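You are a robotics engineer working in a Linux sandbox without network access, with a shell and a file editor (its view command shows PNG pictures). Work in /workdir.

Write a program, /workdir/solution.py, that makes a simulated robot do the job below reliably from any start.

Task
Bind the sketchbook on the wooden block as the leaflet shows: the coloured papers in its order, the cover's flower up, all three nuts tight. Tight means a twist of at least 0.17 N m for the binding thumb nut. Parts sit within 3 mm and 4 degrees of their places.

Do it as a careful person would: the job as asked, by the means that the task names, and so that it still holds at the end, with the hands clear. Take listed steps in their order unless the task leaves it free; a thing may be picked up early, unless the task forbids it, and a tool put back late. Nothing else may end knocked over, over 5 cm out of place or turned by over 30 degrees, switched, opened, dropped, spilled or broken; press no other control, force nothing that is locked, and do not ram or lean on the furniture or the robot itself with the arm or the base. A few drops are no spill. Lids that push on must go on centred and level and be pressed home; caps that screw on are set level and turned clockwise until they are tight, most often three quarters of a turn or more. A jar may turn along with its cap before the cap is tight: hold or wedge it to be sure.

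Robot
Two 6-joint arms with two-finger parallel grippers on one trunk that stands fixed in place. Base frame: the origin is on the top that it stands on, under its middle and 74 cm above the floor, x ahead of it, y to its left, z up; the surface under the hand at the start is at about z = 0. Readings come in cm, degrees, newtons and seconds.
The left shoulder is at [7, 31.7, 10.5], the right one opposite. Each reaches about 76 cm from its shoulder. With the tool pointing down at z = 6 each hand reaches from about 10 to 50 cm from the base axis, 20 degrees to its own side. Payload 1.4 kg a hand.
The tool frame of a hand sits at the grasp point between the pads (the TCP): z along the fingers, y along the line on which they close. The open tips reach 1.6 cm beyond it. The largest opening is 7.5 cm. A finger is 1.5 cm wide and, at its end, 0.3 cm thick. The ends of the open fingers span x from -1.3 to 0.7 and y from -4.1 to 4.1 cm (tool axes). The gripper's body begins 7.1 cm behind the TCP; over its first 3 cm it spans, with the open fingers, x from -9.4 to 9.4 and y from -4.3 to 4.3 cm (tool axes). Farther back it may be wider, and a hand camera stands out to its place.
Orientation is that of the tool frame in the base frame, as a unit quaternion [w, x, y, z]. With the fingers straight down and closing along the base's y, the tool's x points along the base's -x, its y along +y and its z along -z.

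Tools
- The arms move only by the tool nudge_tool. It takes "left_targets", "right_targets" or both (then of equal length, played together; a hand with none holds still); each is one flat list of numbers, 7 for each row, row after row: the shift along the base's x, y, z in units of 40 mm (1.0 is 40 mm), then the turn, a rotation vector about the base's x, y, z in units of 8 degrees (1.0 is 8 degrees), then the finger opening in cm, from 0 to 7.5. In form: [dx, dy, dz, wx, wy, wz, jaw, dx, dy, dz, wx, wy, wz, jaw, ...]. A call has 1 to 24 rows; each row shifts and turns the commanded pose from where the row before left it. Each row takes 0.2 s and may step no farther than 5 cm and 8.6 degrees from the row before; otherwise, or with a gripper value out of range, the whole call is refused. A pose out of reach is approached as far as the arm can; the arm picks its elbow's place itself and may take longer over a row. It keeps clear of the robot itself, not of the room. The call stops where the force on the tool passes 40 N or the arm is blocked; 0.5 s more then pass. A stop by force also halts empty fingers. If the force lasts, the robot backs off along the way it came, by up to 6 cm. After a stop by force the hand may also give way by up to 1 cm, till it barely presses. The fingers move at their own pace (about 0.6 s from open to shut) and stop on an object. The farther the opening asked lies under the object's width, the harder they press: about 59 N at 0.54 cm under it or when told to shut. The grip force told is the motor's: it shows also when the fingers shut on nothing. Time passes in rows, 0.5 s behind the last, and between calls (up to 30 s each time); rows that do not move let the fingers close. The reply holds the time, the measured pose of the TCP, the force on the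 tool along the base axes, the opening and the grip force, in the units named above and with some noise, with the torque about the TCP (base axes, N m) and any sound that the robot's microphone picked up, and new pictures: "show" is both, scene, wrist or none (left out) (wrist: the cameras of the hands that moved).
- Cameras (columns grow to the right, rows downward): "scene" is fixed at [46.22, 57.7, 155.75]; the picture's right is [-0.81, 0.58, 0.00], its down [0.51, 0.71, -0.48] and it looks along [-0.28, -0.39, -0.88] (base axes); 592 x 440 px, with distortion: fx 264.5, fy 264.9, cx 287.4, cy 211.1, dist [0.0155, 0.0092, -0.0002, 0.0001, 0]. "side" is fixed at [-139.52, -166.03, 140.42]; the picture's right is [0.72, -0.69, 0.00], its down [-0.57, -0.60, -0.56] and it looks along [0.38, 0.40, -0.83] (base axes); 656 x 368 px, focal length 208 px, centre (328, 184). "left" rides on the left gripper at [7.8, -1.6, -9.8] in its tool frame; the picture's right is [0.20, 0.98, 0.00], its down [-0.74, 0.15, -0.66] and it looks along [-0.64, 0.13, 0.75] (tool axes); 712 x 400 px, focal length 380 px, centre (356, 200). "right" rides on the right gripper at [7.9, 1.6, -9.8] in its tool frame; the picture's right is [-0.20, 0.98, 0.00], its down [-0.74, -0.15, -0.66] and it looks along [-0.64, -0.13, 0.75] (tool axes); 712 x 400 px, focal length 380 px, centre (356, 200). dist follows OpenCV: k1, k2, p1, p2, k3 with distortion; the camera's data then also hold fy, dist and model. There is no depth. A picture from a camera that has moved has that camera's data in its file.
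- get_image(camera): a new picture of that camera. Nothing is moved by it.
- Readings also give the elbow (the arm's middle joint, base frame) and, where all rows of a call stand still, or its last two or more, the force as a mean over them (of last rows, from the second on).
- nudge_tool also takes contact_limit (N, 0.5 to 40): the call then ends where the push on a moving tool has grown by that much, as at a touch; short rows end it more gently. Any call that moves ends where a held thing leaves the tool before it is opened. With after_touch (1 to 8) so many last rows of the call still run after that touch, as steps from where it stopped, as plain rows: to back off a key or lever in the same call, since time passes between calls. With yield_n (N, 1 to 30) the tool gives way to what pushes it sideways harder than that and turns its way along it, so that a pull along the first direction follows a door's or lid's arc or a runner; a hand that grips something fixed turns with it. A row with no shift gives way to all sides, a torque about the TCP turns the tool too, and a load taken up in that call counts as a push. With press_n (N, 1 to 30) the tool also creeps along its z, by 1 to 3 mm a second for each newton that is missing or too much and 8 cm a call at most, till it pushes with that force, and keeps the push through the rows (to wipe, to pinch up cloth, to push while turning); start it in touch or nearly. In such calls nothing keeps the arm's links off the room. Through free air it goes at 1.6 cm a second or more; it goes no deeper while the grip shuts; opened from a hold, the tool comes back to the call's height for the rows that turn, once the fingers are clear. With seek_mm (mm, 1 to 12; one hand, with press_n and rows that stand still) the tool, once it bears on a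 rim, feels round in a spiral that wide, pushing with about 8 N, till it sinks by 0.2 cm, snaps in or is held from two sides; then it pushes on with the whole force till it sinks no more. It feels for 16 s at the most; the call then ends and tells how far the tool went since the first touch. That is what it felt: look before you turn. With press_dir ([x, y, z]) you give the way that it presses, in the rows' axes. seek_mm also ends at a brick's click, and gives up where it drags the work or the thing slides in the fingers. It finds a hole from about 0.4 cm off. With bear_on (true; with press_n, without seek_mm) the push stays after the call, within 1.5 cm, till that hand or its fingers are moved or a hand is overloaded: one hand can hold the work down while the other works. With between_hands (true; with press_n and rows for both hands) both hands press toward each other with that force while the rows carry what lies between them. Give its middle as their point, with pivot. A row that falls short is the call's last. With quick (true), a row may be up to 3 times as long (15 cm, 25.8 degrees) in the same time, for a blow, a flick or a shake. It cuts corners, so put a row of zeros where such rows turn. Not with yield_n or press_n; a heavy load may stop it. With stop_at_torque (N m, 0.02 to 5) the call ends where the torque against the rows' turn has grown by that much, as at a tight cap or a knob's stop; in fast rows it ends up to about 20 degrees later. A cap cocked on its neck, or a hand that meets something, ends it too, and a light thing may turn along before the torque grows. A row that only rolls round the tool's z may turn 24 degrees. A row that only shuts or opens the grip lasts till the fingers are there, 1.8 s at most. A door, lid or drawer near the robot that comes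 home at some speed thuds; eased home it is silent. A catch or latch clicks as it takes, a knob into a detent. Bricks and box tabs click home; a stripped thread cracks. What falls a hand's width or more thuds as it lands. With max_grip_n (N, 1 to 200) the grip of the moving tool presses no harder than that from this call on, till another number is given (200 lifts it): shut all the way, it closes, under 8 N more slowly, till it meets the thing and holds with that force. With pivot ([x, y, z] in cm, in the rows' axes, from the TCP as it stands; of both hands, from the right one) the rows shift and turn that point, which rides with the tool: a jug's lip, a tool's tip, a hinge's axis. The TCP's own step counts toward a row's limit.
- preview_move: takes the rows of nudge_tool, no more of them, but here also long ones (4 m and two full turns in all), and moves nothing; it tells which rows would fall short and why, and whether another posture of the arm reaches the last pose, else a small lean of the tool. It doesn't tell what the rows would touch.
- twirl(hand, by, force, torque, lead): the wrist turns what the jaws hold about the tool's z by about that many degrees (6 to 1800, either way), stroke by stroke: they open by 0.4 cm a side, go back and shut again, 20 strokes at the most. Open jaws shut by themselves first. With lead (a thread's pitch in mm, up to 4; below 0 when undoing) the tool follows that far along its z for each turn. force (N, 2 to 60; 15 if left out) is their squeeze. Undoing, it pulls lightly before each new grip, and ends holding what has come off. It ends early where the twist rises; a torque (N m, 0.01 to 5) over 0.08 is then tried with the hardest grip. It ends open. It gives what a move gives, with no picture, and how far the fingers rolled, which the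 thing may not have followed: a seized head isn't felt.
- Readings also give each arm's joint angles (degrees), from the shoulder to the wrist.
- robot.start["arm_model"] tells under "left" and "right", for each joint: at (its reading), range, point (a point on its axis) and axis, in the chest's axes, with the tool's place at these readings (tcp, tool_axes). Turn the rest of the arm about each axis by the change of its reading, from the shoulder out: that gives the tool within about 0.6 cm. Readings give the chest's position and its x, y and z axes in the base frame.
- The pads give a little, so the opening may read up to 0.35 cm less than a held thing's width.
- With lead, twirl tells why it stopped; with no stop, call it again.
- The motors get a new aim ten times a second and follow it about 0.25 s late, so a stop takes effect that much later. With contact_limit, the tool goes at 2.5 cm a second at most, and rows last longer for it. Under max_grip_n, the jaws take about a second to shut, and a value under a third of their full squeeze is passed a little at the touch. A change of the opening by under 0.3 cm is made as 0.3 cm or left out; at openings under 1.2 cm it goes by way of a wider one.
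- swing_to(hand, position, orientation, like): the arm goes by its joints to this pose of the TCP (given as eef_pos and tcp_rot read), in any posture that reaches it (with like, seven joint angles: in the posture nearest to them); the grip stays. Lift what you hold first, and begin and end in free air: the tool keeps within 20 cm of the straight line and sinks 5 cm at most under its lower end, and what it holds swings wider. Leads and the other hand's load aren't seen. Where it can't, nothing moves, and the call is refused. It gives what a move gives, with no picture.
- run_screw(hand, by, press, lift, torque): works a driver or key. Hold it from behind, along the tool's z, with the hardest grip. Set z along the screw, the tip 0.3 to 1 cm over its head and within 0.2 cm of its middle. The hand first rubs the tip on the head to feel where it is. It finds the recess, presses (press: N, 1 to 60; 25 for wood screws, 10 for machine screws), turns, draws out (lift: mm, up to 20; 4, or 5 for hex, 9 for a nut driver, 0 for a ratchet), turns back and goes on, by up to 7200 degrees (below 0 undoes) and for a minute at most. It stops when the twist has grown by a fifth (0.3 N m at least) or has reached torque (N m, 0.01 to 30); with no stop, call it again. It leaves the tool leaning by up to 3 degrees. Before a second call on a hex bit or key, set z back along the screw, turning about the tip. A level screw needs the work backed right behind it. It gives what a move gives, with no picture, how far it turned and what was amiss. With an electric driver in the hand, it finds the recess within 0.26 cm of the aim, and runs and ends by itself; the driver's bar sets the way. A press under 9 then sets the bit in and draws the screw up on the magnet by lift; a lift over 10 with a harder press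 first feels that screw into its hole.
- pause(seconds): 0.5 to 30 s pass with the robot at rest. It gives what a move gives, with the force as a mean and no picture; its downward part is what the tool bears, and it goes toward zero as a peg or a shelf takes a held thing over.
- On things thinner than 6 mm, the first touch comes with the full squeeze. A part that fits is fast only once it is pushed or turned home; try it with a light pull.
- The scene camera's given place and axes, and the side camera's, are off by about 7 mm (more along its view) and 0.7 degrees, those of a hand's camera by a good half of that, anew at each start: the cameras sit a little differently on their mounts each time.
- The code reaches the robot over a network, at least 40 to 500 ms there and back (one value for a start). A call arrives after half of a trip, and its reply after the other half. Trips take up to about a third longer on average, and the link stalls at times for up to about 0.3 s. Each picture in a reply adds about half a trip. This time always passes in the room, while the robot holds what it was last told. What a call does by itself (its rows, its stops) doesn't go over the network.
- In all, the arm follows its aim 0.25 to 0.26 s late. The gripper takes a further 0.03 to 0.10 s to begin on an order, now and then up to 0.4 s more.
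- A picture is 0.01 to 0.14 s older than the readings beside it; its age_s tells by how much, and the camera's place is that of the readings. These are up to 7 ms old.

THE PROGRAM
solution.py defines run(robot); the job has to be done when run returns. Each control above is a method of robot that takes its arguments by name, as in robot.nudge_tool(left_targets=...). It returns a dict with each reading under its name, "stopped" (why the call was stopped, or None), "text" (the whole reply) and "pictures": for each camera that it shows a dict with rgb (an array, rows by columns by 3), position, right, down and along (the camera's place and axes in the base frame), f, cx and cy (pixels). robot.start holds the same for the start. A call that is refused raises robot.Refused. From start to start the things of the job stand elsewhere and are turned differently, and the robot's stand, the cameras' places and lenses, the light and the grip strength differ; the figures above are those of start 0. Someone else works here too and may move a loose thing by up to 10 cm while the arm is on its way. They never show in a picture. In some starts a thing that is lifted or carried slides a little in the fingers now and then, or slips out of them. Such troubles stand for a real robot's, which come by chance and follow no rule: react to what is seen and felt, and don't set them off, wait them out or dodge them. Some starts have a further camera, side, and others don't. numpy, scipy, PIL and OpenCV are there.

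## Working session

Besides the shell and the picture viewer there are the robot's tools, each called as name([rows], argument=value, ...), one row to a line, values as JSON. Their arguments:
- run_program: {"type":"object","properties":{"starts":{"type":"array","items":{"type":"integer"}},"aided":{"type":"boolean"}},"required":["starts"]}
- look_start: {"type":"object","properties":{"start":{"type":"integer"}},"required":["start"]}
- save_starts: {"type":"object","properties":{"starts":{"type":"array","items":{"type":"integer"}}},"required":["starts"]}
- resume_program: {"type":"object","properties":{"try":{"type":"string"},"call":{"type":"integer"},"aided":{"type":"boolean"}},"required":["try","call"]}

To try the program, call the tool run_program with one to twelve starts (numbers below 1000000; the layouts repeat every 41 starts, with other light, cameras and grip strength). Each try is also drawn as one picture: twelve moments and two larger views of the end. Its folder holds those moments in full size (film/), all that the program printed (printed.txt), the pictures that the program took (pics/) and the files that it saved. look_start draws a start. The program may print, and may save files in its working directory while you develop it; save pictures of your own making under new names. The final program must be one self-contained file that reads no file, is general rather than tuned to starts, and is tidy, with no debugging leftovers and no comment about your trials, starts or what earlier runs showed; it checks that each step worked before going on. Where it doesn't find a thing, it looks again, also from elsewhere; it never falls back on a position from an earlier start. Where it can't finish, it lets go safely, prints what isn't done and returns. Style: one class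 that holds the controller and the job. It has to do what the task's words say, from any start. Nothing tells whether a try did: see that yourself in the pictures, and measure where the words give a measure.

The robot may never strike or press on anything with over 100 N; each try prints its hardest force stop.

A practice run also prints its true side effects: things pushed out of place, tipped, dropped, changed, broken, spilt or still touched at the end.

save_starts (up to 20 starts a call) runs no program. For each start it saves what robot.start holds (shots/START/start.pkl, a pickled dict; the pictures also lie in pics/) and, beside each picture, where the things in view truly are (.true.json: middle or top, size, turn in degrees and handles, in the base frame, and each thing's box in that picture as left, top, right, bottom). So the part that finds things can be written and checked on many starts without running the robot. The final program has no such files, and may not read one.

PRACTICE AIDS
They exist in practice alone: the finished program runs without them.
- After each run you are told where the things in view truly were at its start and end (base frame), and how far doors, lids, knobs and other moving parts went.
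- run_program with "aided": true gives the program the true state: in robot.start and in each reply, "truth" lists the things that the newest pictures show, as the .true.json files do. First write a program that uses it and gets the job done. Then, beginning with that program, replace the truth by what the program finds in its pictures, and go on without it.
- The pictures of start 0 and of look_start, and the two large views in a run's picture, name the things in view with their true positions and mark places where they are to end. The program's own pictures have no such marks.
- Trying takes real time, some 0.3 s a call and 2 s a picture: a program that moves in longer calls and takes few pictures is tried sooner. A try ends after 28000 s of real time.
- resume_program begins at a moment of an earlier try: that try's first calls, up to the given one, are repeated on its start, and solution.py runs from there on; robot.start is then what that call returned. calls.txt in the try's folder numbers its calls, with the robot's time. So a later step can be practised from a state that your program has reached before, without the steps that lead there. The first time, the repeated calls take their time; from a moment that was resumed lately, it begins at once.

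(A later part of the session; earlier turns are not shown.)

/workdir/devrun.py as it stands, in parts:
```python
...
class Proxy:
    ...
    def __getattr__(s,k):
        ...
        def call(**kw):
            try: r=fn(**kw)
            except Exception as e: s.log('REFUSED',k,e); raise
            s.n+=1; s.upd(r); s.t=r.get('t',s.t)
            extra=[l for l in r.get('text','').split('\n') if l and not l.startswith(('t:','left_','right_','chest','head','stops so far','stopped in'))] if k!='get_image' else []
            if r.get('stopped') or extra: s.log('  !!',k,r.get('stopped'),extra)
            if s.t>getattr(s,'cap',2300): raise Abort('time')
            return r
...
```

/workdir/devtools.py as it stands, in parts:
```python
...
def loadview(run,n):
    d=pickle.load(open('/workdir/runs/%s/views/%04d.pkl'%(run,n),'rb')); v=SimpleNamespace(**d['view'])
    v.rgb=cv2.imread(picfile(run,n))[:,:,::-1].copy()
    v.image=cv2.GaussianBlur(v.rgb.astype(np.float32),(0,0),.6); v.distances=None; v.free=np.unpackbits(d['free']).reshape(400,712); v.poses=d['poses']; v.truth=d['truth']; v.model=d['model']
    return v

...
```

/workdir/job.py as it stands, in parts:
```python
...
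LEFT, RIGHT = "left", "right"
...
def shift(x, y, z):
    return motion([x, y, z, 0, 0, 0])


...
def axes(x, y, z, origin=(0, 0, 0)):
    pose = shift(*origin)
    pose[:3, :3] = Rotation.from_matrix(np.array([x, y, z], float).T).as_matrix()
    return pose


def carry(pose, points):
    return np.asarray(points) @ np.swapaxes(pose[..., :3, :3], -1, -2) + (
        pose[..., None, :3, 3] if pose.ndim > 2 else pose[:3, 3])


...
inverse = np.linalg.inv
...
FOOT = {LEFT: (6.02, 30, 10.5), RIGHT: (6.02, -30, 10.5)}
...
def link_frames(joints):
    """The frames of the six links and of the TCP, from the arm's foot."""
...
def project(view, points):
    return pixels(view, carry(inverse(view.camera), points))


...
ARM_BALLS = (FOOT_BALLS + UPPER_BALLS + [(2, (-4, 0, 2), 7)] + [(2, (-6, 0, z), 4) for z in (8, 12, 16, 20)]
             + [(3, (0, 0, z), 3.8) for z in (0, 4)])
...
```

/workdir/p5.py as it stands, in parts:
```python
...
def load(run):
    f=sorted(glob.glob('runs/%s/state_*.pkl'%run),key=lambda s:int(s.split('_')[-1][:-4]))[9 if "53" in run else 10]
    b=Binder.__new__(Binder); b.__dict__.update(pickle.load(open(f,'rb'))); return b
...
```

```bash
cd /workdir && grep -h "TIGHT\|RAMP" runs/019_*/dev.log | sed -e 's/truth.*//' | cut -c1-330; for r in runs/019_*; do echo == $r; grep "!!" $r/dev.log | grep -v "twist\|torque" | cut -c1-330 | awk 'NR<=3'; done
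```

```text
650 TIGHT nut 1 stroke 10 yaw 44  
674 RAMP nut 1 [(80, 0.02, -23.0), (71, 0.09), (61, 0.07), (51, 0.09), (41, 0.14, -62.0), (31, 0.16), (21, 0.15), (11, 0.17), (1, 0.13, -102.0), (-9, 0.16), (-19, 0.15), (-29, 0.2), (-39, 0.16, -141.0), (-49, 0.21), (-59, 0.21)] -161.0 F[-4. -1. -0.] T[0.05 0.04 0.21] w2.26
698 RAMP nut 1 [(80, 0.06, -161.0), (72, 0.13), (62, 0.27), (52, 0.29), (42, 0.2, 161.0), (32, 0.21), (22, 0.23), (12, 0.21), (2, 0.28, 122.0), (-8, 0.28), (-18, 0.3), (-29, 0.23), (-39, 0.09, 107.0), (-49, 0.13), (-58, 0.35)] 107.0 F[ 1. -1.  0.] T[-0.02  0.05  0.35] w2.20
710 RAMP nut 1 [(81, 0.03, 107.0), (72, 0.31), (62, 0.3), (52, 0.18), (41, 0.16, 107.0), (33, 0.38)] 107.0 F[-4. -1. -1.] T[ 0.03 -0.05  0.38] w2.20
815 TIGHT nut 2 stroke 12 yaw 39  
839 RAMP nut 2 [(80, 0.07, 61.0), (71, 0.12), (61, 0.13), (52, 0.17), (42, 0.2, 22.0), (32, 0.22), (22, 0.25), (12, 0.26), (2, 0.31, -17.0), (-8, 0.26), (-18, 0.25), (-28, 0.26), (-38, 0.34, -57.0), (-48, 0.3), (-58, 0.3)] -77.0 F[-2.  0.  0.] T[-0.05  0.22  0.3 ] w2.15
850 RAMP nut 2 [(80, 0.0, -76.0), (72, 0.28), (62, 0.33), (53, 0.46), (44, 0.73, -103.0)] -103.0 F[ 2. -2.  0.] T[0.02 0.04 0.73] w2.23
953 TIGHT nut 3 stroke 12 yaw 46  
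977 RAMP nut 3 [(80, 0.06, 23.0), (71, 0.15), (61, 0.14), (51, 0.15), (41, 0.18, -16.0), (31, 0.17), (21, 0.16), (11, 0.21), (1, 0.23, -56.0), (-8, 0.22), (-18, 0.35), (-26, 0.66), (-37, 0.53, -75.0), (-49, 0.19), (-55, 0.87)] -75.0 F[-2. -2.  1.] T[ 0.02 -0.16  0.87] w2.12
985 RAMP nut 3 [(80, 0.0, -75.0), (76, 0.97)] -75.0 F[ 1. -1.  1.] T[0.08 0.16 0.97] w2.17
604 TIGHT nut 1 stroke 10 yaw -30  
628 RAMP nut 1 [(80, 0.03, 81.0), (71, 0.19), (61, 0.04), (51, 0.12), (41, 0.14, 43.0), (31, 0.14), (21, 0.11), (11, 0.13), (1, 0.15, 4.0), (-9, 0.25), (-19, 0.22), (-29, 0.15), (-39, 0.17, -32.0), (-50, 0.01), (-59, 0.19)] -39.0 F[-2. -1.  0.] T[-0.11  0.06  0.19] w2.16
652 RAMP nut 1 [(80, -0.03, -39.0), (72, 0.18), (62, 0.15), (52, 0.21), (42, 0.19, -71.0), (32, 0.19), (22, 0.2), (12, 0.2), (2, 0.23, -110.0), (-8, 0.14), (-18, 0.21), (-28, 0.2), (-38, 0.3, -149.0), (-48, 0.3), (-58, 0.28)] -169.0 F[-3. -2. -0.] T[ 0.05 -0.12  0.28] w2.14
661 RAMP nut 1 [(80, 0.01, -169.0), (72, 0.28), (63, 0.36)] -179.0 F[-4. -1. -0.] T[0.07 0.   0.36] w2.21
756 TIGHT nut 2 stroke 12 yaw 14  
779 RAMP nut 2 [(80, 0.01, 127.0), (72, 0.13), (62, 0.15), (51, 0.19), (42, 0.25, 88.0), (32, 0.18), (22, 0.2), (12, 0.16), (2, 0.22, 49.0), (-8, 0.23), (-18, 0.23), (-28, 0.2), (-38, 0.33, 10.0), (-48, 0.33), (-58, 0.29)] -10.0 F[-4. -1.  0.] T[-0.01 -0.23  0.29] w2.29
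791 RAMP nut 2 [(80, -0.03, -9.0), (72, 0.26), (63, 0.4), (51, 0.19), (42, 0.33, -25.0), (34, 0.64)] -25.0 F[ 2. -0.  0.] T[0.01 0.02 0.64] w2.21
885 TIGHT nut 3 stroke 12 yaw 39  
904 RAMP nut 3 [(80, 0.04, -30.0), (71, 0.11), (62, 0.15), (52, 0.15), (42, 0.13, -69.0), (31, 0.18), (24, 0.64), (16, 0.87), (5, 0.69, -86.0), (-7, 0.43), (-18, 0.3), (-24, 1.0)] -86.0 F[-0. -2. -0.] T[ 0.04 -0.04  1.  ] w2.16
614 TIGHT nut 1 stroke 10 yaw 36  
637 RAMP nut 1 [(80, -0.01, -122.0), (71, 0.11), (61, 0.13), (52, 0.1), (42, 0.14, -159.0), (32, 0.2), (22, 0.18), (12, 0.13), (2, 0.18, 161.0), (-8, 0.2), (-19, 0.19), (-28, 0.17), (-38, 0.19, 121.0), (-49, 0.15), (-58, 0.23)] 101.0 F[-4. -1. -0.] T[-0.01 -0.12  0.23] w2.19
660 RAMP nut 1 [(80, -0.01, 101.0), (71, 0.18), (61, 0.17), (52, 0.21), (42, 0.19, 66.0), (32, 0.23), (22, 0.27), (12, 0.27), (2, 0.26, 27.0), (-8, 0.26), (-18, 0.28), (-27, 0.3), (-38, 0.32, -1.0), (-49, 0.16), (-60, 0.06)] -1.0 F[-3. -1.  0.] T[ 0.   -0.03  0.06] w2.23
684 RAMP nut 1 [(80, -0.03, -1.0), (70, 0.01), (62, 0.29), (53, 0.32), (42, 0.17, -1.0), (31, 0.03), (21, 0.1), (13, 0.32), (2, 0.23, -1.0), (-9, 0.13), (-20, -0.07), (-28, 0.28), (-37, 0.32, -1.0), (-49, 0.16), (-59, 0.01)] -1.0 F[2. 0. 2.] T[0.   0.02 0.01] w2.25
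790 TIGHT nut 2 stroke 12 yaw 8  
813 RAMP nut 2 [(80, 0.01, 76.0), (71, 0.13), (61, 0.14), (52, 0.18), (42, 0.21, 37.0), (32, 0.21), (22, 0.25), (12, 0.2), (2, 0.28, -2.0), (-8, 0.23), (-18, 0.23), (-28, 0.37), (-38, 0.34, -41.0), (-47, 0.41), (-58, 0.35)] -61.0 F[-4. -1. -3.] T[ 0.06 -0.19  0.35] w2.28
826 RAMP nut 2 [(80, 0.03, -60.0), (72, 0.34), (63, 0.45), (52, 0.28), (41, 0.01, -74.0), (34, 0.57)] -74.0 F[ 1. -1.  3.] T[0.02 0.   0.57] w2.16
933 TIGHT nut 3 stroke 12 yaw -10  
954 RAMP nut 3 [(80, 0.01, -32.0), (71, 0.1), (61, 0.19), (51, 0.15), (41, 0.18, -70.0), (31, 0.2), (22, 0.19), (11, 0.21), (2, 0.16, -110.0), (-8, 0.22), (-18, 0.29), (-28, 0.23), (-34, 1.06, -141.0)] -141.0 F[-4. -3.  1.] T[ 0.07 -0.2   1.06] w2.14
610 TIGHT nut 1 stroke 10 yaw 52  
634 RAMP nut 1 [(80, -0.04, -62.0), (71, 0.11), (61, 0.11), (51, 0.13), (41, 0.14, -100.0), (31, 0.12), (21, 0.16), (11, 0.15), (1, 0.17, -139.0), (-8, 0.22), (-19, 0.16), (-29, 0.2), (-39, 0.23, -178.0), (-49, 0.14), (-59, 0.13)] 172.0 F[-3. -0. -0.] T[-0.01  0.04  0.13] w2.30
657 RAMP nut 1 [(80, 0.0, 173.0), (71, 0.08), (61, 0.12), (52, 0.18), (42, 0.16, 154.0), (32, 0.17), (22, 0.2), (12, 0.17), (2, 0.27, 115.0), (-8, 0.13), (-18, 0.21), (-28, 0.22), (-38, 0.25, 76.0), (-47, 0.38)] 69.0 F[ 1. -1. -2.] T[-0.01  0.02  0.38] w2.20
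765 TIGHT nut 2 stroke 12 yaw 25  
789 RAMP nut 2 [(80, -0.01, 137.0), (71, 0.07), (61, 0.12), (51, 0.1), (41, 0.15, 108.0), (31, 0.19), (21, 0.13), (11, 0.16), (1, 0.13, 69.0), (-9, 0.16), (-18, 0.16), (-28, 0.23), (-38, 0.19, 30.0), (-48, 0.2), (-58, 0.19)] 10.0 F[-2. -0. -0.] T[-0.01  0.06  0.19] w2.12
798 RAMP nut 2 [(80, 0.01, 11.0), (72, 0.2), (62, 0.27), (55, 0.82)] -9.0 F[-2. -1.  0.] T[0.04 0.06 0.82] w2.16
921 TIGHT nut 3 stroke 12 yaw 27  
937 RAMP nut 3 [(80, -0.03, -85.0), (72, 0.13), (61, 0.16), (51, 0.13), (42, 0.2, -122.0), (31, 0.15), (22, 0.13), (13, 0.37), (6, 0.92, -145.0)] -145.0 F[ 2. -1.  2.] T[-0.03  0.06  0.92] w2.20
590 TIGHT nut 1 stroke 10 yaw 57  
614 RAMP nut 1 [(80, 0.03, -145.0), (71, 0.04), (60, -0.04), (52, 0.1), (41, 0.09, -162.0), (31, 0.2), (22, 0.13), (11, 0.17), (1, 0.2, 159.0), (-9, 0.17), (-19, 0.16), (-28, 0.11), (-38, 0.15, 120.0), (-49, 0.1), (-59, 0.17)] 100.0 F[-3. -1. -5.] T[ 0.04 -0.13  0.17] w2.16
638 RAMP nut 1 [(80, -0.01, 100.0), (71, 0.08), (62, 0.14), (52, 0.19), (42, 0.18, 65.0), (32, 0.2), (22, 0.25), (12, 0.21), (2, 0.21, 25.0), (-8, 0.31), (-18, 0.29), (-28, 0.33), (-38, 0.34, -13.0), (-48, 0.32), (-58, 0.33)] -28.0 F[ 4. -1.  1.] T[-0.01  0.14  0.33] w2.22
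652 RAMP nut 1 [(80, 0.01, -28.0), (72, 0.28), (62, 0.22), (51, 0.01), (41, 0.1, -28.0), (33, 0.35), (22, 0.38)] -28.0 F[ 3. -1.  3.] T[0.05 0.06 0.38] w2.28
601 TIGHT nut 1 stroke 10 yaw 46  
625 RAMP nut 1 [(80, 0.09, 158.0), (71, 0.12), (61, 0.1), (51, 0.15), (41, 0.12, 120.0), (31, 0.17), (21, 0.15), (11, 0.15), (1, 0.2, 80.0), (-8, 0.12), (-19, 0.21), (-29, 0.15), (-39, 0.15, 41.0), (-49, 0.26), (-59, 0.16)] 21.0 F[-1. -0. -0.] T[-0.06  0.11  0.16] w2.28
647 RAMP nut 1 [(81, 0.0, 21.0), (72, 0.22), (62, 0.17), (52, 0.24), (42, 0.26, -16.0), (32, 0.22), (22, 0.34), (13, 0.31), (3, 0.35, -55.0), (-8, 0.28), (-18, 0.25), (-28, 0.11), (-38, 0.17, -61.0), (-47, 0.42)] -61.0 F[-2. -2.  0.] T[-0.06 -0.01  0.42] w2.24
748 TIGHT nut 2 stroke 12 yaw 27  
771 RAMP nut 2 [(80, 0.01, -41.0), (72, 0.09), (62, 0.19), (52, 0.15), (42, 0.22, -71.0), (32, 0.19), (22, 0.17), (12, 0.24), (2, 0.22, -110.0), (-8, 0.18), (-17, 0.23), (-28, 0.2), (-38, 0.23, -150.0), (-48, 0.21), (-57, 0.33)] -169.0 F[ 2. -0.  0.] T[-0.06  0.09  0.33] w2.17
785 RAMP nut 2 [(80, 0.02, -168.0), (72, 0.31), (63, 0.28), (53, 0.31), (42, 0.33, 157.0), (32, 0.31), (24, 0.65)] 146.0 F[ 3. -2.  2.] T[0.08 0.09 0.65] w2.20
895 TIGHT nut 3 stroke 12 yaw 15  
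917 RAMP nut 3 [(80, -0.03, -53.0), (71, 0.12), (61, 0.13), (51, 0.13), (42, 0.14, -91.0), (32, 0.16), (22, 0.17), (12, 0.19), (2, 0.19, -131.0), (-8, 0.21), (-18, 0.23), (-27, 0.38), (-38, 0.13, -153.0), (-44, 0.94)] -153.0 F[-3. -2.  0.] T[-0.05 -0.09  0.94] w2.17
== runs/019_start82
  1   !! nudge_tool None ["left joints allow a turn about the tool's z of: [50.0, -190.0]"]
  2   !! nudge_tool None ["left joints allow a turn about the tool's z of: [50.0, -20.0]"]
  4   !! nudge_tool None ["left joints allow a turn about the tool's z of: [50.0, -20.0]"]
== runs/019_start83
  1   !! nudge_tool None ["left joints allow a turn about the tool's z of: [50.0, -190.0]"]
  2   !! nudge_tool None ["left joints allow a turn about the tool's z of: [60.0, -20.0]"]
  4   !! nudge_tool None ["left joints allow a turn about the tool's z of: [50.0, -20.0]"]
== runs/019_start84
  1   !! nudge_tool None ["left joints allow a turn about the tool's z of: [50.0, 0.0]"]
  2   !! nudge_tool None ["left joints allow a turn about the tool's z of: [50.0, -20.0]"]
  4   !! nudge_tool None ["left joints allow a turn about the tool's z of: [50.0, -20.0]"]
== runs/019_start85
  1   !! nudge_tool None ["left joints allow a turn about the tool's z of: [50.0, -190.0]"]
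  2   !! nudge_tool None ["left joints allow a turn about the tool's z of: [50.0, -20.0]"]
  4   !! nudge_tool None ["left joints allow a turn about the tool's z of: [60.0, -20.0]"]
== runs/019_start86
  1   !! nudge_tool None ['left hand out of reach, approached as far as the arm can: row 3 (row 3: joint 4 at its end (1 is at the shoulder); short by 0.6 cm and 0.0 degrees)', "left joints allow a turn about the tool's z of: [120.0, -120.0]"]
  2   !! nudge_tool None ['left hand out of reach, approached as far as the arm can: row 1 (row 1: joint 4 at its end (1 is at the shoulder); short by 1.2 cm and 0.0 degrees)', "left joints allow a turn about the tool's z of: [120.0, -120.0]"]
  3   !! nudge_tool None ['left hand out of reach, approached as far as the arm can: row 1 (row 1: joint 4 at its end (1 is at the shoulder); short by 1.2 cm and 0.0 degrees)', "left joints allow a turn about the tool's z of: [120.0, -120.0]"]
== runs/019_start87
  1   !! nudge_tool None ["left joints allow a turn about the tool's z of: [60.0, -190.0]"]
  2   !! nudge_tool None ["left joints allow a turn about the tool's z of: [60.0, -20.0]"]
  4   !! nudge_tool None ["left joints allow a turn about the tool's z of: [30.0, -20.0]"]
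== runs/019_start88
  1   !! nudge_tool None ["left joints allow a turn about the tool's z of: [50.0, -190.0]"]
  2   !! nudge_tool None ["left joints allow a turn about the tool's z of: [60.0, -20.0]"]
  4   !! nudge_tool None ["left joints allow a turn about the tool's z of: [60.0, -20.0]"]
== runs/019_start89
  1   !! nudge_tool None ["left joints allow a turn about the tool's z of: [50.0, -190.0]"]
  2   !! nudge_tool None ["left joints allow a turn about the tool's z of: [60.0, -20.0]"]
  4   !! nudge_tool None ["left joints allow a turn about the tool's z of: [60.0, -20.0]"]
== runs/019_start90
  1   !! nudge_tool None ["left joints allow a turn about the tool's z of: [50.0, -10.0]"]
  2   !! nudge_tool None ["left joints allow a turn about the tool's z of: [60.0, -20.0]"]
  4   !! nudge_tool None ["left joints allow a turn about the tool's z of: [70.0, -20.0]"]
== runs/019_start91
  1   !! nudge_tool None ["left joints allow a turn about the tool's z of: [50.0, -20.0]"]
  2   !! nudge_tool None ["left joints allow a turn about the tool's z of: [70.0, -20.0]"]
  4   !! nudge_tool None ["left joints allow a turn about the tool's z of: [60.0, -20.0]"]
== runs/019_start92
  1   !! nudge_tool None ["left joints allow a turn about the tool's z of: [50.0, -190.0]"]
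  2   !! nudge_tool None ["left joints allow a turn about the tool's z of: [60.0, -20.0]"]
  4   !! nudge_tool None ["left joints allow a turn about the tool's z of: [40.0, -20.0]"]
== runs/019_start93
  1   !! nudge_tool None ["left joints allow a turn about the tool's z of: [50.0, -190.0]"]
  2   !! nudge_tool None ["left joints allow a turn about the tool's z of: [70.0, -20.0]"]
  4   !! nudge_tool None ["left joints allow a turn about the tool's z of: [60.0, -20.0]"]
```

```bash
cd /workdir && sed -i "s/'stops so far','stopped in'))\]/'stops so far','stopped in','left joints allow','right joints allow'))]/" devrun.py; ls runs/019_start85 | head -40; python3 - <<'EOF'
from devtools import *
run='019_start85'
ns=sorted(int(f[:4]) for f in os.listdir('runs/%s/views'%run))
d=pickle.load(open('runs/%s/views/%04d.pkl'%(run,ns[-1]),'rb'))
for t in d['truth']:
    if 'nut' in t['name'] or 'strip' in t['name']: print(t)
EOF
cat runs/019_*/dev.log | grep "!!" | sed -e "s/[\"']\(left\|right\) joints allow[^]]*\][\"']//g" | cut -c5- | sed -e 's/[0-9.]\+/N/g' | sort | uniq -c | sort -rn | cut -c1-300 | head -30
```

```text
calls.txt
dev.log
film
film.png
ov
pics
printed.txt
solution.py
state_124.pkl
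state_180.pkl
state_233.pkl
state_26.pkl
state_285.pkl
state_329.pkl
state_377.pkl
state_39.pkl
state_426.pkl
state_477.pkl
state_518.pkl
state_544.pkl
state_664.pkl
state_688.pkl
state_73.pkl
state_794.pkl
state_816.pkl
state_907.pkl
views
{'name': 'spine strip', 'centre': [43.7, 33.9, 9.6], 'size': [14.8, 2.2, 0.5], 'yaw': -91.0, 'tilt': 1, 'foot_top_z': [9.3, 9.8]}
{'name': 'binding thumb nut', 'centre': [43.8, 33.9, 10.4], 'size': [2.4, 2.4, 1.2], 'yaw': -178.0, 'tilt': 1, 'foot_top_z': [9.8, 11.0]}
{'name': 'binding thumb nut', 'centre': [43.8, 39.1, 10.4], 'size': [2.4, 2.4, 1.2], 'yaw': -86.0, 'tilt': 1, 'foot_top_z': [9.8, 11.0]}
{'name': 'binding thumb nut', 'centre': [43.7, 28.7, 10.4], 'size': [2.4, 2.4, 1.2], 'yaw': -10.0, 'tilt': 1, 'foot_top_z': [9.8, 11.0]}
   5128   !! nudge_tool None []
     18   !! nudge_tool None ['left hand out of reach, approached as far as the arm can: row N (row N: joint N at its end (N is at the shoulder); short by N cm and N degrees)', ]
     16   !! nudge_tool stopped in row N (left hand): the torque grew by the amount asked; the commanded pose is now the measured one []
      9   !! nudge_tool None [, 'the left forearm leant on something, up to N N', 'hardest press of base, trunk or arm so far: N N']
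      8   !! nudge_tool None ['left hand out of reach, approached as far as the arm can: row N (row N: the arm would meet the other arm; short by N cm and N degrees)', ]
      4   !! nudge_tool stopped in row N (left hand): the arm was blocked (forearm on something outside); the commanded pose is now the measured one [, 'the left forearm leant on something, up to N N', 'hardest press of base, trunk or arm so far: N N']
      2   !! nudge_tool stopped in row N (left hand): the held thing left the tool; the commanded pose is now the measured one []
      2   !! nudge_tool None [, 'the left forearm leant on something, up to N N']
      2   !! nudge_tool None ["left hand out of reach, approached as far as the arm can: row N (row N: the arm can't take that pose from this posture; short by N cm and N degrees)", ]
      1   !! nudge_tool stopped in row N (left hand): the force on the tool passed its limit at N N (the readings are from after the stop); the commanded pose is now the measured one []
      1   !! nudge_tool None [, 'hardest press of base, trunk or arm so far: N N']
```

View /workdir/runs/019_start85/film.png

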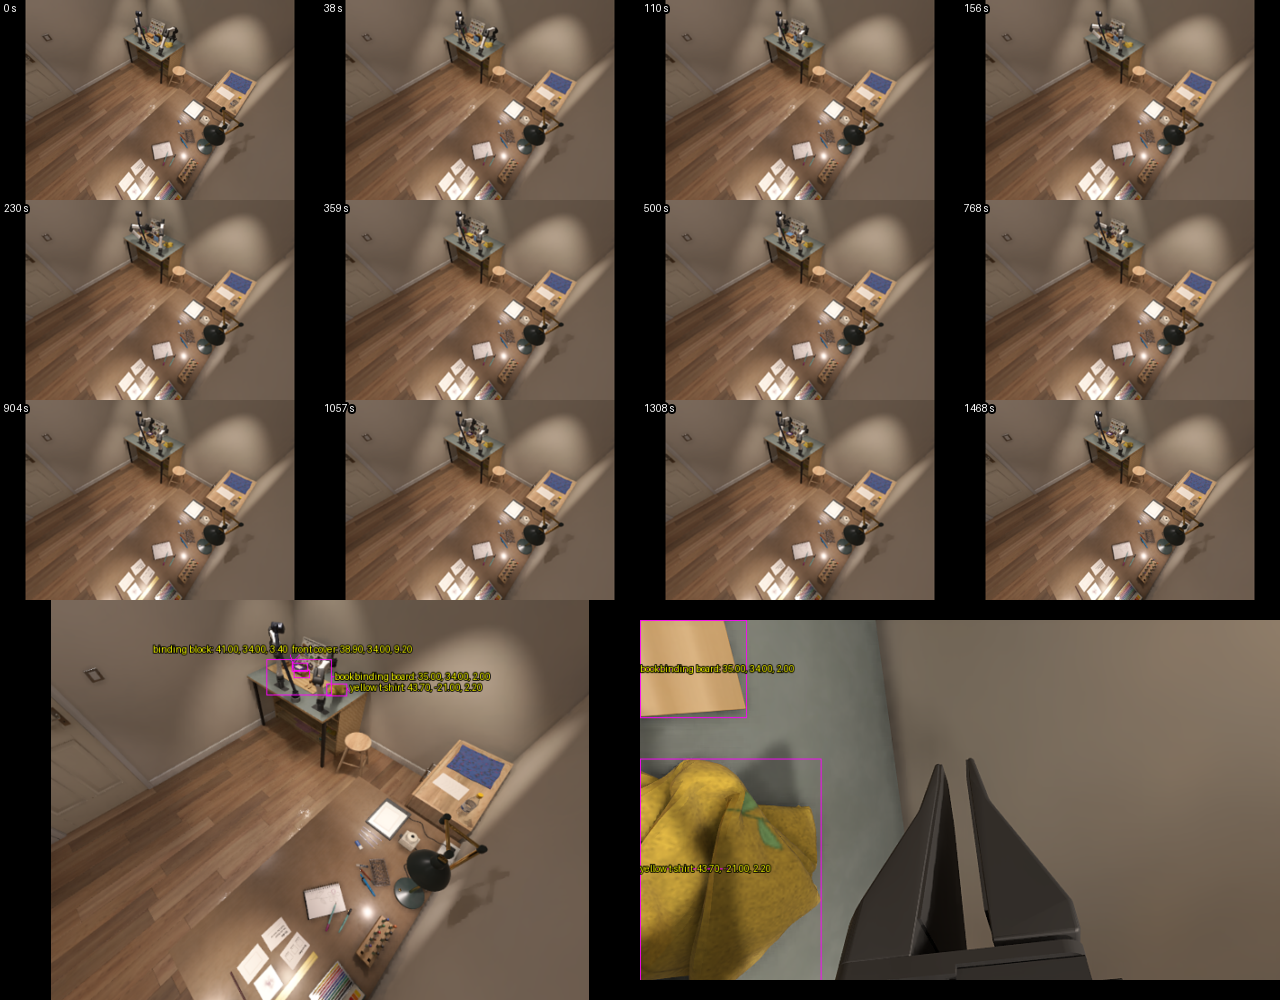

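```bash
cd /workdir && cat > lg.py <<'EOF'
import sys,re
run,a,b=sys.argv[1],int(sys.argv[2]),int(sys.argv[3]); w=int(sys.argv[4]) if len(sys.argv)>4 else 230
for l in open('runs/%s/dev.log'%run):
    try: n=int(l[:4].split()[0])
    except Exception: continue
    l=re.sub(r'''["'](left|right) joints allow[^]]*\]["']''','',l.rstrip())
    if a<=n<=b and not l.endswith('None []'): print(re.sub(r'  +',' ',l)[:w])
EOF
grep -n "leant" runs/019_*/dev.log | sed -e "s/[\"']\(left\|right\) joints allow[^]]*\][\"']//g" | cut -c1-260; python3 lg.py 019_start83 38 50
```

```text
runs/019_start83/dev.log:68: 41   !! nudge_tool None [, 'the left forearm leant on something, up to 4 N']
runs/019_start83/dev.log:69: 42   !! nudge_tool None [, 'the left forearm leant on something, up to 28 N']
runs/019_start83/dev.log:70: 43   !! nudge_tool stopped in row 2 (left hand): the arm was blocked (forearm on something outside); the commanded pose is now the measured one [, 'the left forearm leant on something, up to 44 N', 'hardest press of base, trunk or 
runs/019_start83/dev.log:72: 44   !! nudge_tool None [, 'the left forearm leant on something, up to 5 N', 'hardest press of base, trunk or arm so far: 43 N']
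runs/019_start83/dev.log:75: 45   !! nudge_tool None [, 'the left forearm leant on something, up to 22 N', 'hardest press of base, trunk or arm so far: 43 N']
runs/019_start83/dev.log:76: 46   !! nudge_tool None [, 'the left forearm leant on something, up to 31 N', 'hardest press of base, trunk or arm so far: 43 N']
runs/019_start83/dev.log:77: 47   !! nudge_tool stopped in row 2 (left hand): the arm was blocked (forearm on something outside); the commanded pose is now the measured one [, 'the left forearm leant on something, up to 45 N', 'hardest press of base, trunk or 
runs/019_start83/dev.log:79: 48   !! nudge_tool None [, 'the left forearm leant on something, up to 4 N', 'hardest press of base, trunk or arm so far: 43 N']
runs/019_start83/dev.log:82: 49   !! nudge_tool None [, 'the left forearm leant on something, up to 23 N', 'hardest press of base, trunk or arm so far: 43 N']
runs/019_start83/dev.log:83: 50   !! nudge_tool stopped in row 2 (left hand): the arm was blocked (forearm on something outside); the commanded pose is now the measured one [, 'the left forearm leant on something, up to 40 N', 'hardest press of base, trunk or 
runs/019_start83/dev.log:88: 52   !! nudge_tool None [, 'the left forearm leant on something, up to 23 N', 'hardest press of base, trunk or arm so far: 43 N']
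runs/019_start83/dev.log:89: 53   !! nudge_tool None [, 'the left forearm leant on something, up to 35 N', 'hardest press of base, trunk or arm so far: 43 N']
runs/019_start83/dev.log:90: 54   !! nudge_tool stopped in row 2 (left hand): the arm was blocked (forearm on something outside); the commanded pose is now the measured one [, 'the left forearm leant on something, up to 44 N', 'hardest press of base, trunk or 
runs/019_start83/dev.log:93: 55   !! nudge_tool None [, 'the left forearm leant on something, up to 4 N', 'hardest press of base, trunk or arm so far: 43 N']
runs/019_start83/dev.log:95: 56   !! nudge_tool None [, 'the left forearm leant on something, up to 5 N', 'hardest press of base, trunk or arm so far: 43 N']
 38 locate right 0.90 199 [-0.12 0.08 0.34 | 0.58 0.06 0.60]
 38 route right 0 vias to [ 25. -25. 120. 15. 0. 90.] 0.0s
 39 MARK survey_right t 109.6
 40 jaws left 2.6 F[-1. 0. 0.] T[ 0.02 0. -0.02] w2.63 g 0.0
 40 route left 0 vias to [69. 38. 59. 80. 1. -7.] 0.0s
 41 !! nudge_tool None [, 'the left forearm leant on something, up to 4 N']
 42 !! nudge_tool None [, 'the left forearm leant on something, up to 28 N']
 43 !! nudge_tool stopped in row 2 (left hand): the arm was blocked (forearm on something outside); the commanded pose is now the measured one [, 'the left forearm leant on something, up to 44 N', 'hardest press of base, trunk or 
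 43 TROUBLE the left arm was stopped: stopped in row 2 (left hand): the arm was blocked (forearm on something outside); the commanded pose is now the measured one
 44 !! nudge_tool None [, 'the left forearm leant on something, up to 5 N', 'hardest press of base, trunk or arm so far: 43 N']
 44 jaws left 2.6 F[-2. -4. -1.] T[-0.08 0.03 0.04] w2.63 g 0.0
 44 route left 0 vias to [69. 38. 59. 80. 1. -7.] 0.0s
 45 !! nudge_tool None [, 'the left forearm leant on something, up to 22 N', 'hardest press of base, trunk or arm so far: 43 N']
 46 !! nudge_tool None [, 'the left forearm leant on something, up to 31 N', 'hardest press of base, trunk or arm so far: 43 N']
 47 !! nudge_tool stopped in row 2 (left hand): the arm was blocked (forearm on something outside); the commanded pose is now the measured one [, 'the left forearm leant on something, up to 45 N', 'hardest press of base, trunk or 
 47 TROUBLE the left arm was stopped: stopped in row 2 (left hand): the arm was blocked (forearm on something outside); the commanded pose is now the measured one
 48 !! nudge_tool None [, 'the left forearm leant on something, up to 4 N', 'hardest press of base, trunk or arm so far: 43 N']
 48 jaws left 2.6 F[-1. -2. -0.] T[-0.05 -0.02 0.05] w2.63 g 0.1
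 48 route left 0 vias to [69. 38. 59. 80. 1. -7.] 0.0s
 49 !! nudge_tool None [, 'the left forearm leant on something, up to 23 N', 'hardest press of base, trunk or arm so far: 43 N']
 50 !! nudge_tool stopped in row 2 (left hand): the arm was blocked (forearm on something outside); the commanded pose is now the measured one [, 'the left forearm leant on something, up to 40 N', 'hardest press of base, trunk or 
 50 TROUBLE the left arm was stopped: stopped in row 2 (left hand): the arm was blocked (forearm on something outside); the commanded pose is now the measured one
```

```bash
cd /workdir && grep -n "out of reach" runs/019_*/dev.log | sed -e "s/[\"']\(left\|right\) joints allow[^]]*\][\"']//g" -e 's/left hand out of reach, approached as far as the arm can://' -e 's/.*019_//' | cut -c1-220; head -c 1500 runs/019_start86/calls.txt
```

```text
start84/dev.log:905:535   !! nudge_tool None [' row 4 (row 4: the arm would meet the other arm; short by 2.4 cm and 4.0 degrees)', ]
start84/dev.log:907:536   !! nudge_tool None [' row 1 (row 1: the arm would meet the other arm; short by 2.0 cm and 1.0 degrees)', ]
start84/dev.log:909:537   !! nudge_tool None [' row 1 (row 1: the arm would meet the other arm; short by 2.3 cm and 3.0 degrees)', ]
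start84/dev.log:912:538   !! nudge_tool None [' row 1 (row 1: the arm would meet the other arm; short by 2.3 cm and 2.0 degrees)', ]
start84/dev.log:914:539   !! nudge_tool None [' row 1 (row 1: the arm would meet the other arm; short by 2.5 cm and 2.0 degrees)', ]
start84/dev.log:916:540   !! nudge_tool None [' row 1 (row 1: the arm would meet the other arm; short by 2.4 cm and 2.0 degrees)', ]
start84/dev.log:919:541   !! nudge_tool None [' row 1 (row 1: the arm would meet the other arm; short by 2.5 cm and 2.0 degrees)', ]
start84/dev.log:921:542   !! nudge_tool None [' row 1 (row 1: the arm would meet the other arm; short by 2.1 cm and 3.0 degrees)', ]
start86/dev.log:1:  1   !! nudge_tool None [' row 3 (row 3: joint 4 at its end (1 is at the shoulder); short by 0.6 cm and 0.0 degrees)', ]
start86/dev.log:3:  2   !! nudge_tool None [' row 1 (row 1: joint 4 at its end (1 is at the shoulder); short by 1.2 cm and 0.0 degrees)', ]
start86/dev.log:5:  3   !! nudge_tool None [' row 1 (row 1: joint 4 at its end (1 is at the shoulder); short by 1.2 cm and 0.0 degrees)', ]
start86/dev.log:7:  4   !! nudge_tool None [' row 1 (row 1: joint 4 at its end (1 is at the shoulder); short by 1.2 cm and 0.0 degrees)', ]
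start89/dev.log:486:283   !! nudge_tool None [" row 3 (row 3: the arm can't take that pose from this posture; short by 1.6 cm and 3.0 degrees)", ]
start89/dev.log:488:284   !! nudge_tool None [' row 11 (row 11: joint 4 at its end (1 is at the shoulder); short by 0.8 cm and 3.0 degrees)', ]
start89/dev.log:490:285   !! nudge_tool None [' row 1 (row 1: joint 4 at its end (1 is at the shoulder); short by 0.9 cm and 4.0 degrees)', ]
start89/dev.log:497:288   !! nudge_tool None [' row 1 (row 1: joint 4 at its end (1 is at the shoulder); short by 1.3 cm and 6.0 degrees)', ]
start89/dev.log:499:289   !! nudge_tool None [' row 1 (row 1: joint 4 at its end (1 is at the shoulder); short by 1.1 cm and 6.0 degrees)', ]
start89/dev.log:501:290   !! nudge_tool None [' row 1 (row 1: joint 4 at its end (1 is at the shoulder); short by 1.3 cm and 6.0 degrees)', ]
start89/dev.log:506:292   !! nudge_tool None [' row 1 (row 1: joint 4 at its end (1 is at the shoulder); short by 1.0 cm and 6.0 degrees)', ]
start89/dev.log:508:293   !! nudge_tool None [' row 1 (row 1: joint 4 at its end (1 is at the shoulder); short by 1.1 cm and 5.0 degrees)', ]
start89/dev.log:510:294   !! nudge_tool None [' row 1 (row 1: joint 4 at its end (1 is at the shoulder); short by 1.4 cm and 6.0 degrees)', ]
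start89/dev.log:515:296   !! nudge_tool None [' row 1 (row 1: joint 4 at its end (1 is at the shoulder); short by 1.3 cm and 6.0 degrees)', ]
start89/dev.log:517:297   !! nudge_tool None [' row 1 (row 1: joint 4 at its end (1 is at the shoulder); short by 1.7 cm and 6.0 degrees)', ]
start89/dev.log:519:298   !! nudge_tool None [' row 1 (row 1: joint 4 at its end (1 is at the shoulder); short by 1.3 cm and 6.0 degrees)', ]
start89/dev.log:536:306   !! nudge_tool None [' row 1 (row 1: joint 4 at its end (1 is at the shoulder); short by 1.3 cm and 6.0 degrees)', ]
start89/dev.log:538:307   !! nudge_tool None [' row 1 (row 1: joint 4 at its end (1 is at the shoulder); short by 2.1 cm and 6.0 degrees)', ]
start89/dev.log:540:308   !! nudge_tool None [' row 1 (row 1: joint 4 at its end (1 is at the shoulder); short by 1.1 cm and 6.0 degrees)', ]
start90/dev.log:424:245   !! nudge_tool None [" row 9 (row 9: the arm can't take that pose from this posture; short by 0.6 cm and 1.0 degrees)", ]
1 1.2 s nudge_tool
2 2.1 s nudge_tool
3 2.9 s nudge_tool
4 3.7 s nudge_tool
5 7.5 s nudge_tool
6 10.4 s nudge_tool
```

```bash
cd /workdir && ls runs/019_start83/film runs/019_start83/pics | head -50; cat f3.py f4.py | head -60; python3 - <<'EOF'
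from devtools import *
q=np.array([69,38,59,80,1,-7.])
L=shift(*FOOT[LEFT])@link_frames(q)
for k in range(7): print(k,L[k][:3,3])
for l,p,r in ARM_BALLS[12:]: print(l,carry(L[l],p),r)
EOF
```

```text
runs/019_start83/film:
00_0s.png
01_11s.png
02_18s.png
03_31s.png
04_47s.png
05_76s.png
06_81s.png
07_92s.png
08_104s.png
09_118s.png
10_125s.png
11_134s.png

runs/019_start83/pics:
000_left.json
000_left.png
000_right.json
000_right.png
000_scene.json
000_scene.png
000_side.json
000_side.png
004_left.json
004_left.png
007_left.json
007_left.png
009_left.json
009_left.png
012_left.json
012_left.png
014_left.json
014_left.png
017_left.json
017_left.png
019_left.json
019_left.png
022_left.json
022_left.png
024_left.json
024_left.png
027_left.json
027_left.png
029_left.json
029_left.png
032_left.json
032_left.png
038_right.json
038_right.png
040_right.json
import pickle,itertools
from devtools import *
st=pickle.load(open('shots/0/start.pkl','rb'))
def mk(B):
    b=Binder(Fake(st)); 
    for h in FOOT: b.model[h][:3]=np.array(FOOT[h])-[B[0],B[1],0]; b.model[h][12:18]=0
    return b
BS=[mk(B) for B in((41,34),(36,34),(41,39),(36,39))]
def G(x,y,a,flip=False): return shift(x,y,0)@turn(z=a)@axes((0,1,0),(0,0,1),(1,0,0))@turn(z=180*flip)
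def hb(h,M,op): B=hand_balls(h,op); return carry(M,B[:,:3]),B[:,3]
def sep(a,b): return (norm(a[0][:,None]-b[0],axis=2)-a[1][:,None]-b[1]).min()
if __name__=='__main__':
  for b in BS: b.poses['bar']=SEAT
  print('left picks')
  for gx,gy,a in((-4.1,4.5,-30),(-4.3,5.8,-30),(-4.3,5.8,-37),(-4.3,5.8,-45),(-4.6,6.2,-40)):
    out=[]
    for b in BS:
        r=[];c=[]
        for n in SLOTS:
            M=b.poses[n]@G(gx,gy,a); q=b.solve(LEFT,M); r.append(joint_room(q)); c.append(b.clearance(LEFT,q[None],2.4,without=[n])[0] if r[-1]>-90 else -9)
        out.append('%.0f/%.1f'%(min(r),min(c)))
    print((gx,gy,a),out)
  print('right places')
  for flip in(0,1):
   for gy,a in itertools.product((-3,-4.5,-5.8),(15,25,35)):
    out=[]; g=G(-5.0,gy,a,flip)
    for b in BS:
        r=[];c=[]
        for z,tilt in((6.6,6),(8,6),(12,6),(12,0)):
            M=shift(2.7,0,z)@turn(y=tilt)@shift(-4.8,0,0)@g; q=b.solve(RIGHT,M); r.append(joint_room(q)); c.append(b.clearance(RIGHT,q[None],.8,without=['block'])[0] if r[-1]>-90 else -9)
        out.append('%.0f/%.1f'%(min(r),min(c)))
    print(flip,gy,a,out,q.round(),'hands',['%.1f'%sep(hb(RIGHT,g,2.5),hb(LEFT,G(*l),2.)) for l in((-4.1,4.5,-30),(-4.3,5.8,-30),(-4.3,5.8,-37),(-4.3,5.8,-45))])
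from f3 import *
def setq(b,h,q):
    M=shift(*FOOT[h])@link_frames(q)[6]; x,y,z,w=Rotation.from_matrix(M[:3,:3]).as_quat(); b.state=dict(b.state); b.state[h+'_eef_pos']=M[:3,3]; b.state[h+'_tcp_rot']=[w,x,y,z]
def who(b,h,q,op,without=(),load=None):
    o=RIGHT if h==LEFT else LEFT; c,r=b.balls(h,q[None],op,load); c=c[0]; best=[]
    for n in list(b.poses)+['keep']:
        if n in without: continue
        d=distances(KEEP_OUT if n=='keep' else placed(b.poses[n],b.shapes[n]),c)-r; d[:3]=99; best.append((d.min().round(1),n,int(d.argmin())))
    c2,r2=b.balls(o,b.joints(o)[None],b.opening[o],None); d=norm(c[:,None]-c2[0],axis=2)-r[:,None]-r2; i=np.unravel_index(d.argmin(),d.shape); best.append((d.min().round(1),'arm%d'%i[1],int(i[0])))
    return ' '.join('%s:%.1f(%d)'%(n,d,i) for d,n,i in sorted(best)[:4])
if __name__=='__main__':
  for b in BS:
    b.poses['bar']=SEAT
    # watch pose search
    res=[]
    for cx,cy,cz in itertools.product((0,2,4),(0,2),(33,)):
      for a in range(0,360,10):
        cam=shift(cx,cy,cz)@turn(z=a)@turn(x=180); M=cam@inverse(MOUNT[LEFT]); q=b.solve(LEFT,M)
        if joint_room(q)>5: res.append((cx,cy,a,int(joint_room(q))))
    print([r for r in res if r[1]==0])
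  for gy,a in((-3,25),(-4.5,20),(-4.5,25),(-4.5,35),(-5.8,15)):
    print(gy,a)
    for b in BS[:2]:
        setq(b,LEFT,[45,0,82,85,-40,-90])
        for z,tilt in((6.3,5),(12,5)):
            M=shift(2.7,0,z)@turn(y=tilt)@shift(-4.8,0,0)@G(-5,gy,a); q=b.solve(RIGHT,M); print('  ',z,who(b,RIGHT,q,.8))
0 [ 6.02 30.   10.5 ]
1 [ 6.74 31.87 10.5 ]
2 [12.56 47.04 31.3 ]
3 [21.54 70.43 34.27]
4 [21.68 70.79 26.88]
5 [21.68 70.79 26.88]
6 [20.65 67.43 10.04]
2 [13.45 49.35 35.03] 7
2 [15.67 55.14 36.28] 4
2 [17.09 58.84 35.8 ] 4
2 [18.51 62.55 35.31] 4
2 [19.94 66.26 34.82] 4
3 [21.54 70.43 34.27] 3.8
3 [21.61 70.62 30.28] 3.8
```

```bash
cd /workdir && python3 - <<'EOF'
from devtools import *
import json
def cam(f):
    j=json.load(open(f+'.json')); im=cv2.imread(f+'.png'); return j,im
out=[]
for st,c in (('019_start83','scene'),('019_start83','side'),('019_start86','scene')):
    j,im=cam('runs/%s/pics/000_%s'%(st,c)); print({k:j[k] for k in j if k in('position','f','along')})
    M=axes(j['right'],j['down'],j['along'],j['position'])
    def P(p): l=carry(inverse(M),p); return l[...,:2]/l[...,2:]*j['f']+[j['cx'],j['cy']]
    u=P(np.array([25,45,15.])); r=70 if c=='side' else 110
    s=600/(2*r); crop=cv2.warpAffine(im,np.array([[s,0,300-s*u[0]],[0,s,300-s*u[1]]]),(600,600),flags=cv2.INTER_CUBIC)
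    for p in ([21.5,70.4,34.3],[13.45,49.35,35.03],[20.6,67.4,10],[21.5,70.4,0]):
        cv2.circle(crop,tuple(int(k) for k in (P(np.array(p))-u)*s+300),4,(0,0,255),-1)
    out.append(crop)
cv2.imwrite('m.png',np.hstack(out))
EOF
```

```text
{'position': [-9.94, 4.15, 62.44], 'along': [0.4403, 0.3014, -0.8458], 'f': 236.6}
{'position': [57.26, -169.91, 135.25], 'along': [-0.5528, 0.5804, -0.5979], 'f': 353.7}
{'position': [-9.7, 5.84, 64.03], 'along': [0.5069, 0.4697, -0.7228], 'f': 225.8}
```

View /workdir/m.png

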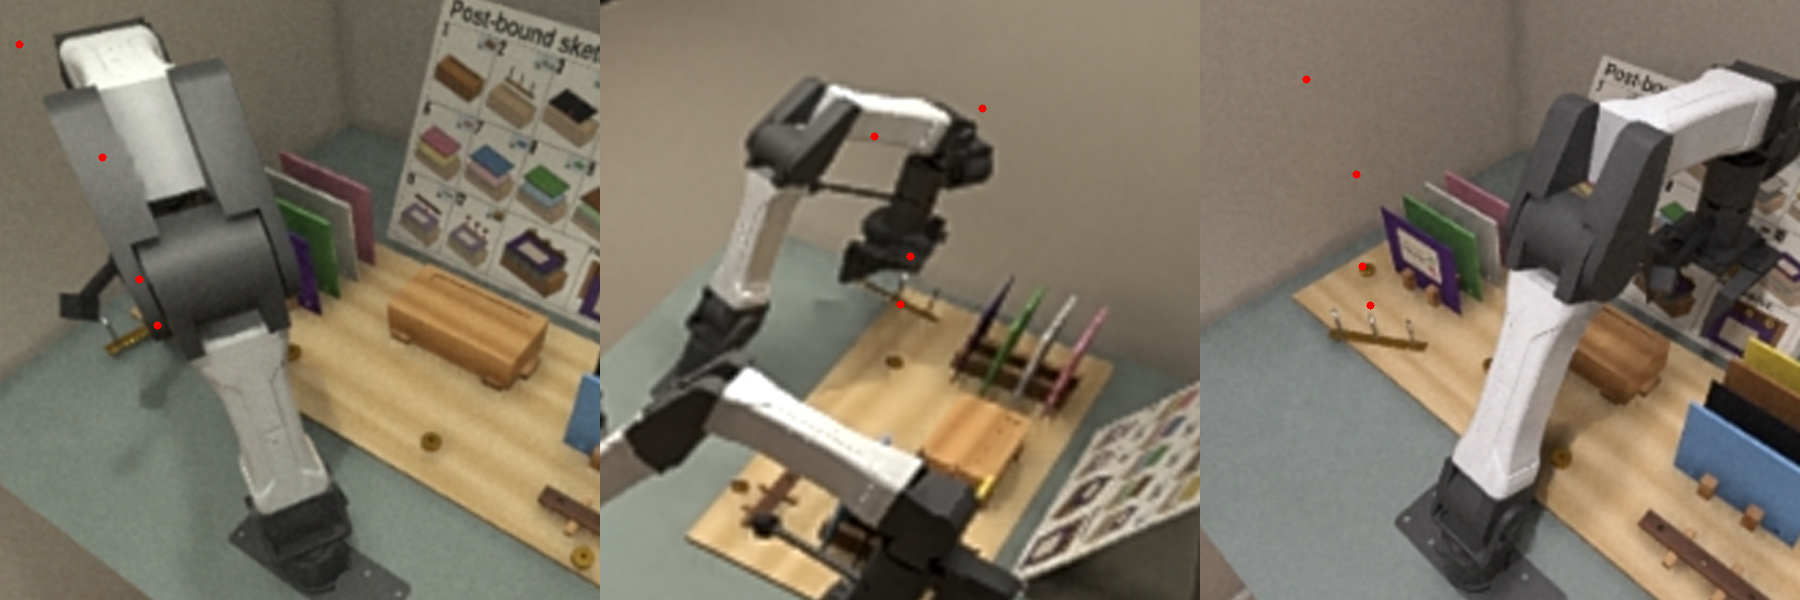

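```bash
cd /workdir && python3 - <<'EOF'
from devtools import *
out=[]
for run in ('019_start83','019_start86x','019_start92'):
    if not os.path.exists('runs/%s/views'%run): continue
    ns=sorted(int(f[:4]) for f in os.listdir('runs/%s/views'%run))
    row=[]
    for n in (ns[2],ns[3]):
        v=loadview(run,n); im=(255*(v.rgb[:,:,::-1]/255.)**.75).astype(np.uint8).copy()
        for y,c in ((40,(0,255,0)),(42,(0,0,255)),(44,(255,0,0))):
            for u in project(v,np.array([[x,y,0] for x in np.arange(-35,30,1.5)])): cv2.circle(im,(int(u[0]),int(u[1])),1,c,-1)
        for x,c in ((20,(0,255,0)),(25,(0,0,255)),(30,(255,0,0))):
            for u in project(v,np.array([[x,y,0] for y in np.arange(0,44,1.5)])): cv2.circle(im,(int(u[0]),int(u[1])),1,c,-1)
        row.append(im)
    out.append(np.hstack(row))
cv2.imwrite('m.png',np.vstack(out))
EOF
```

```text
(no output)
```

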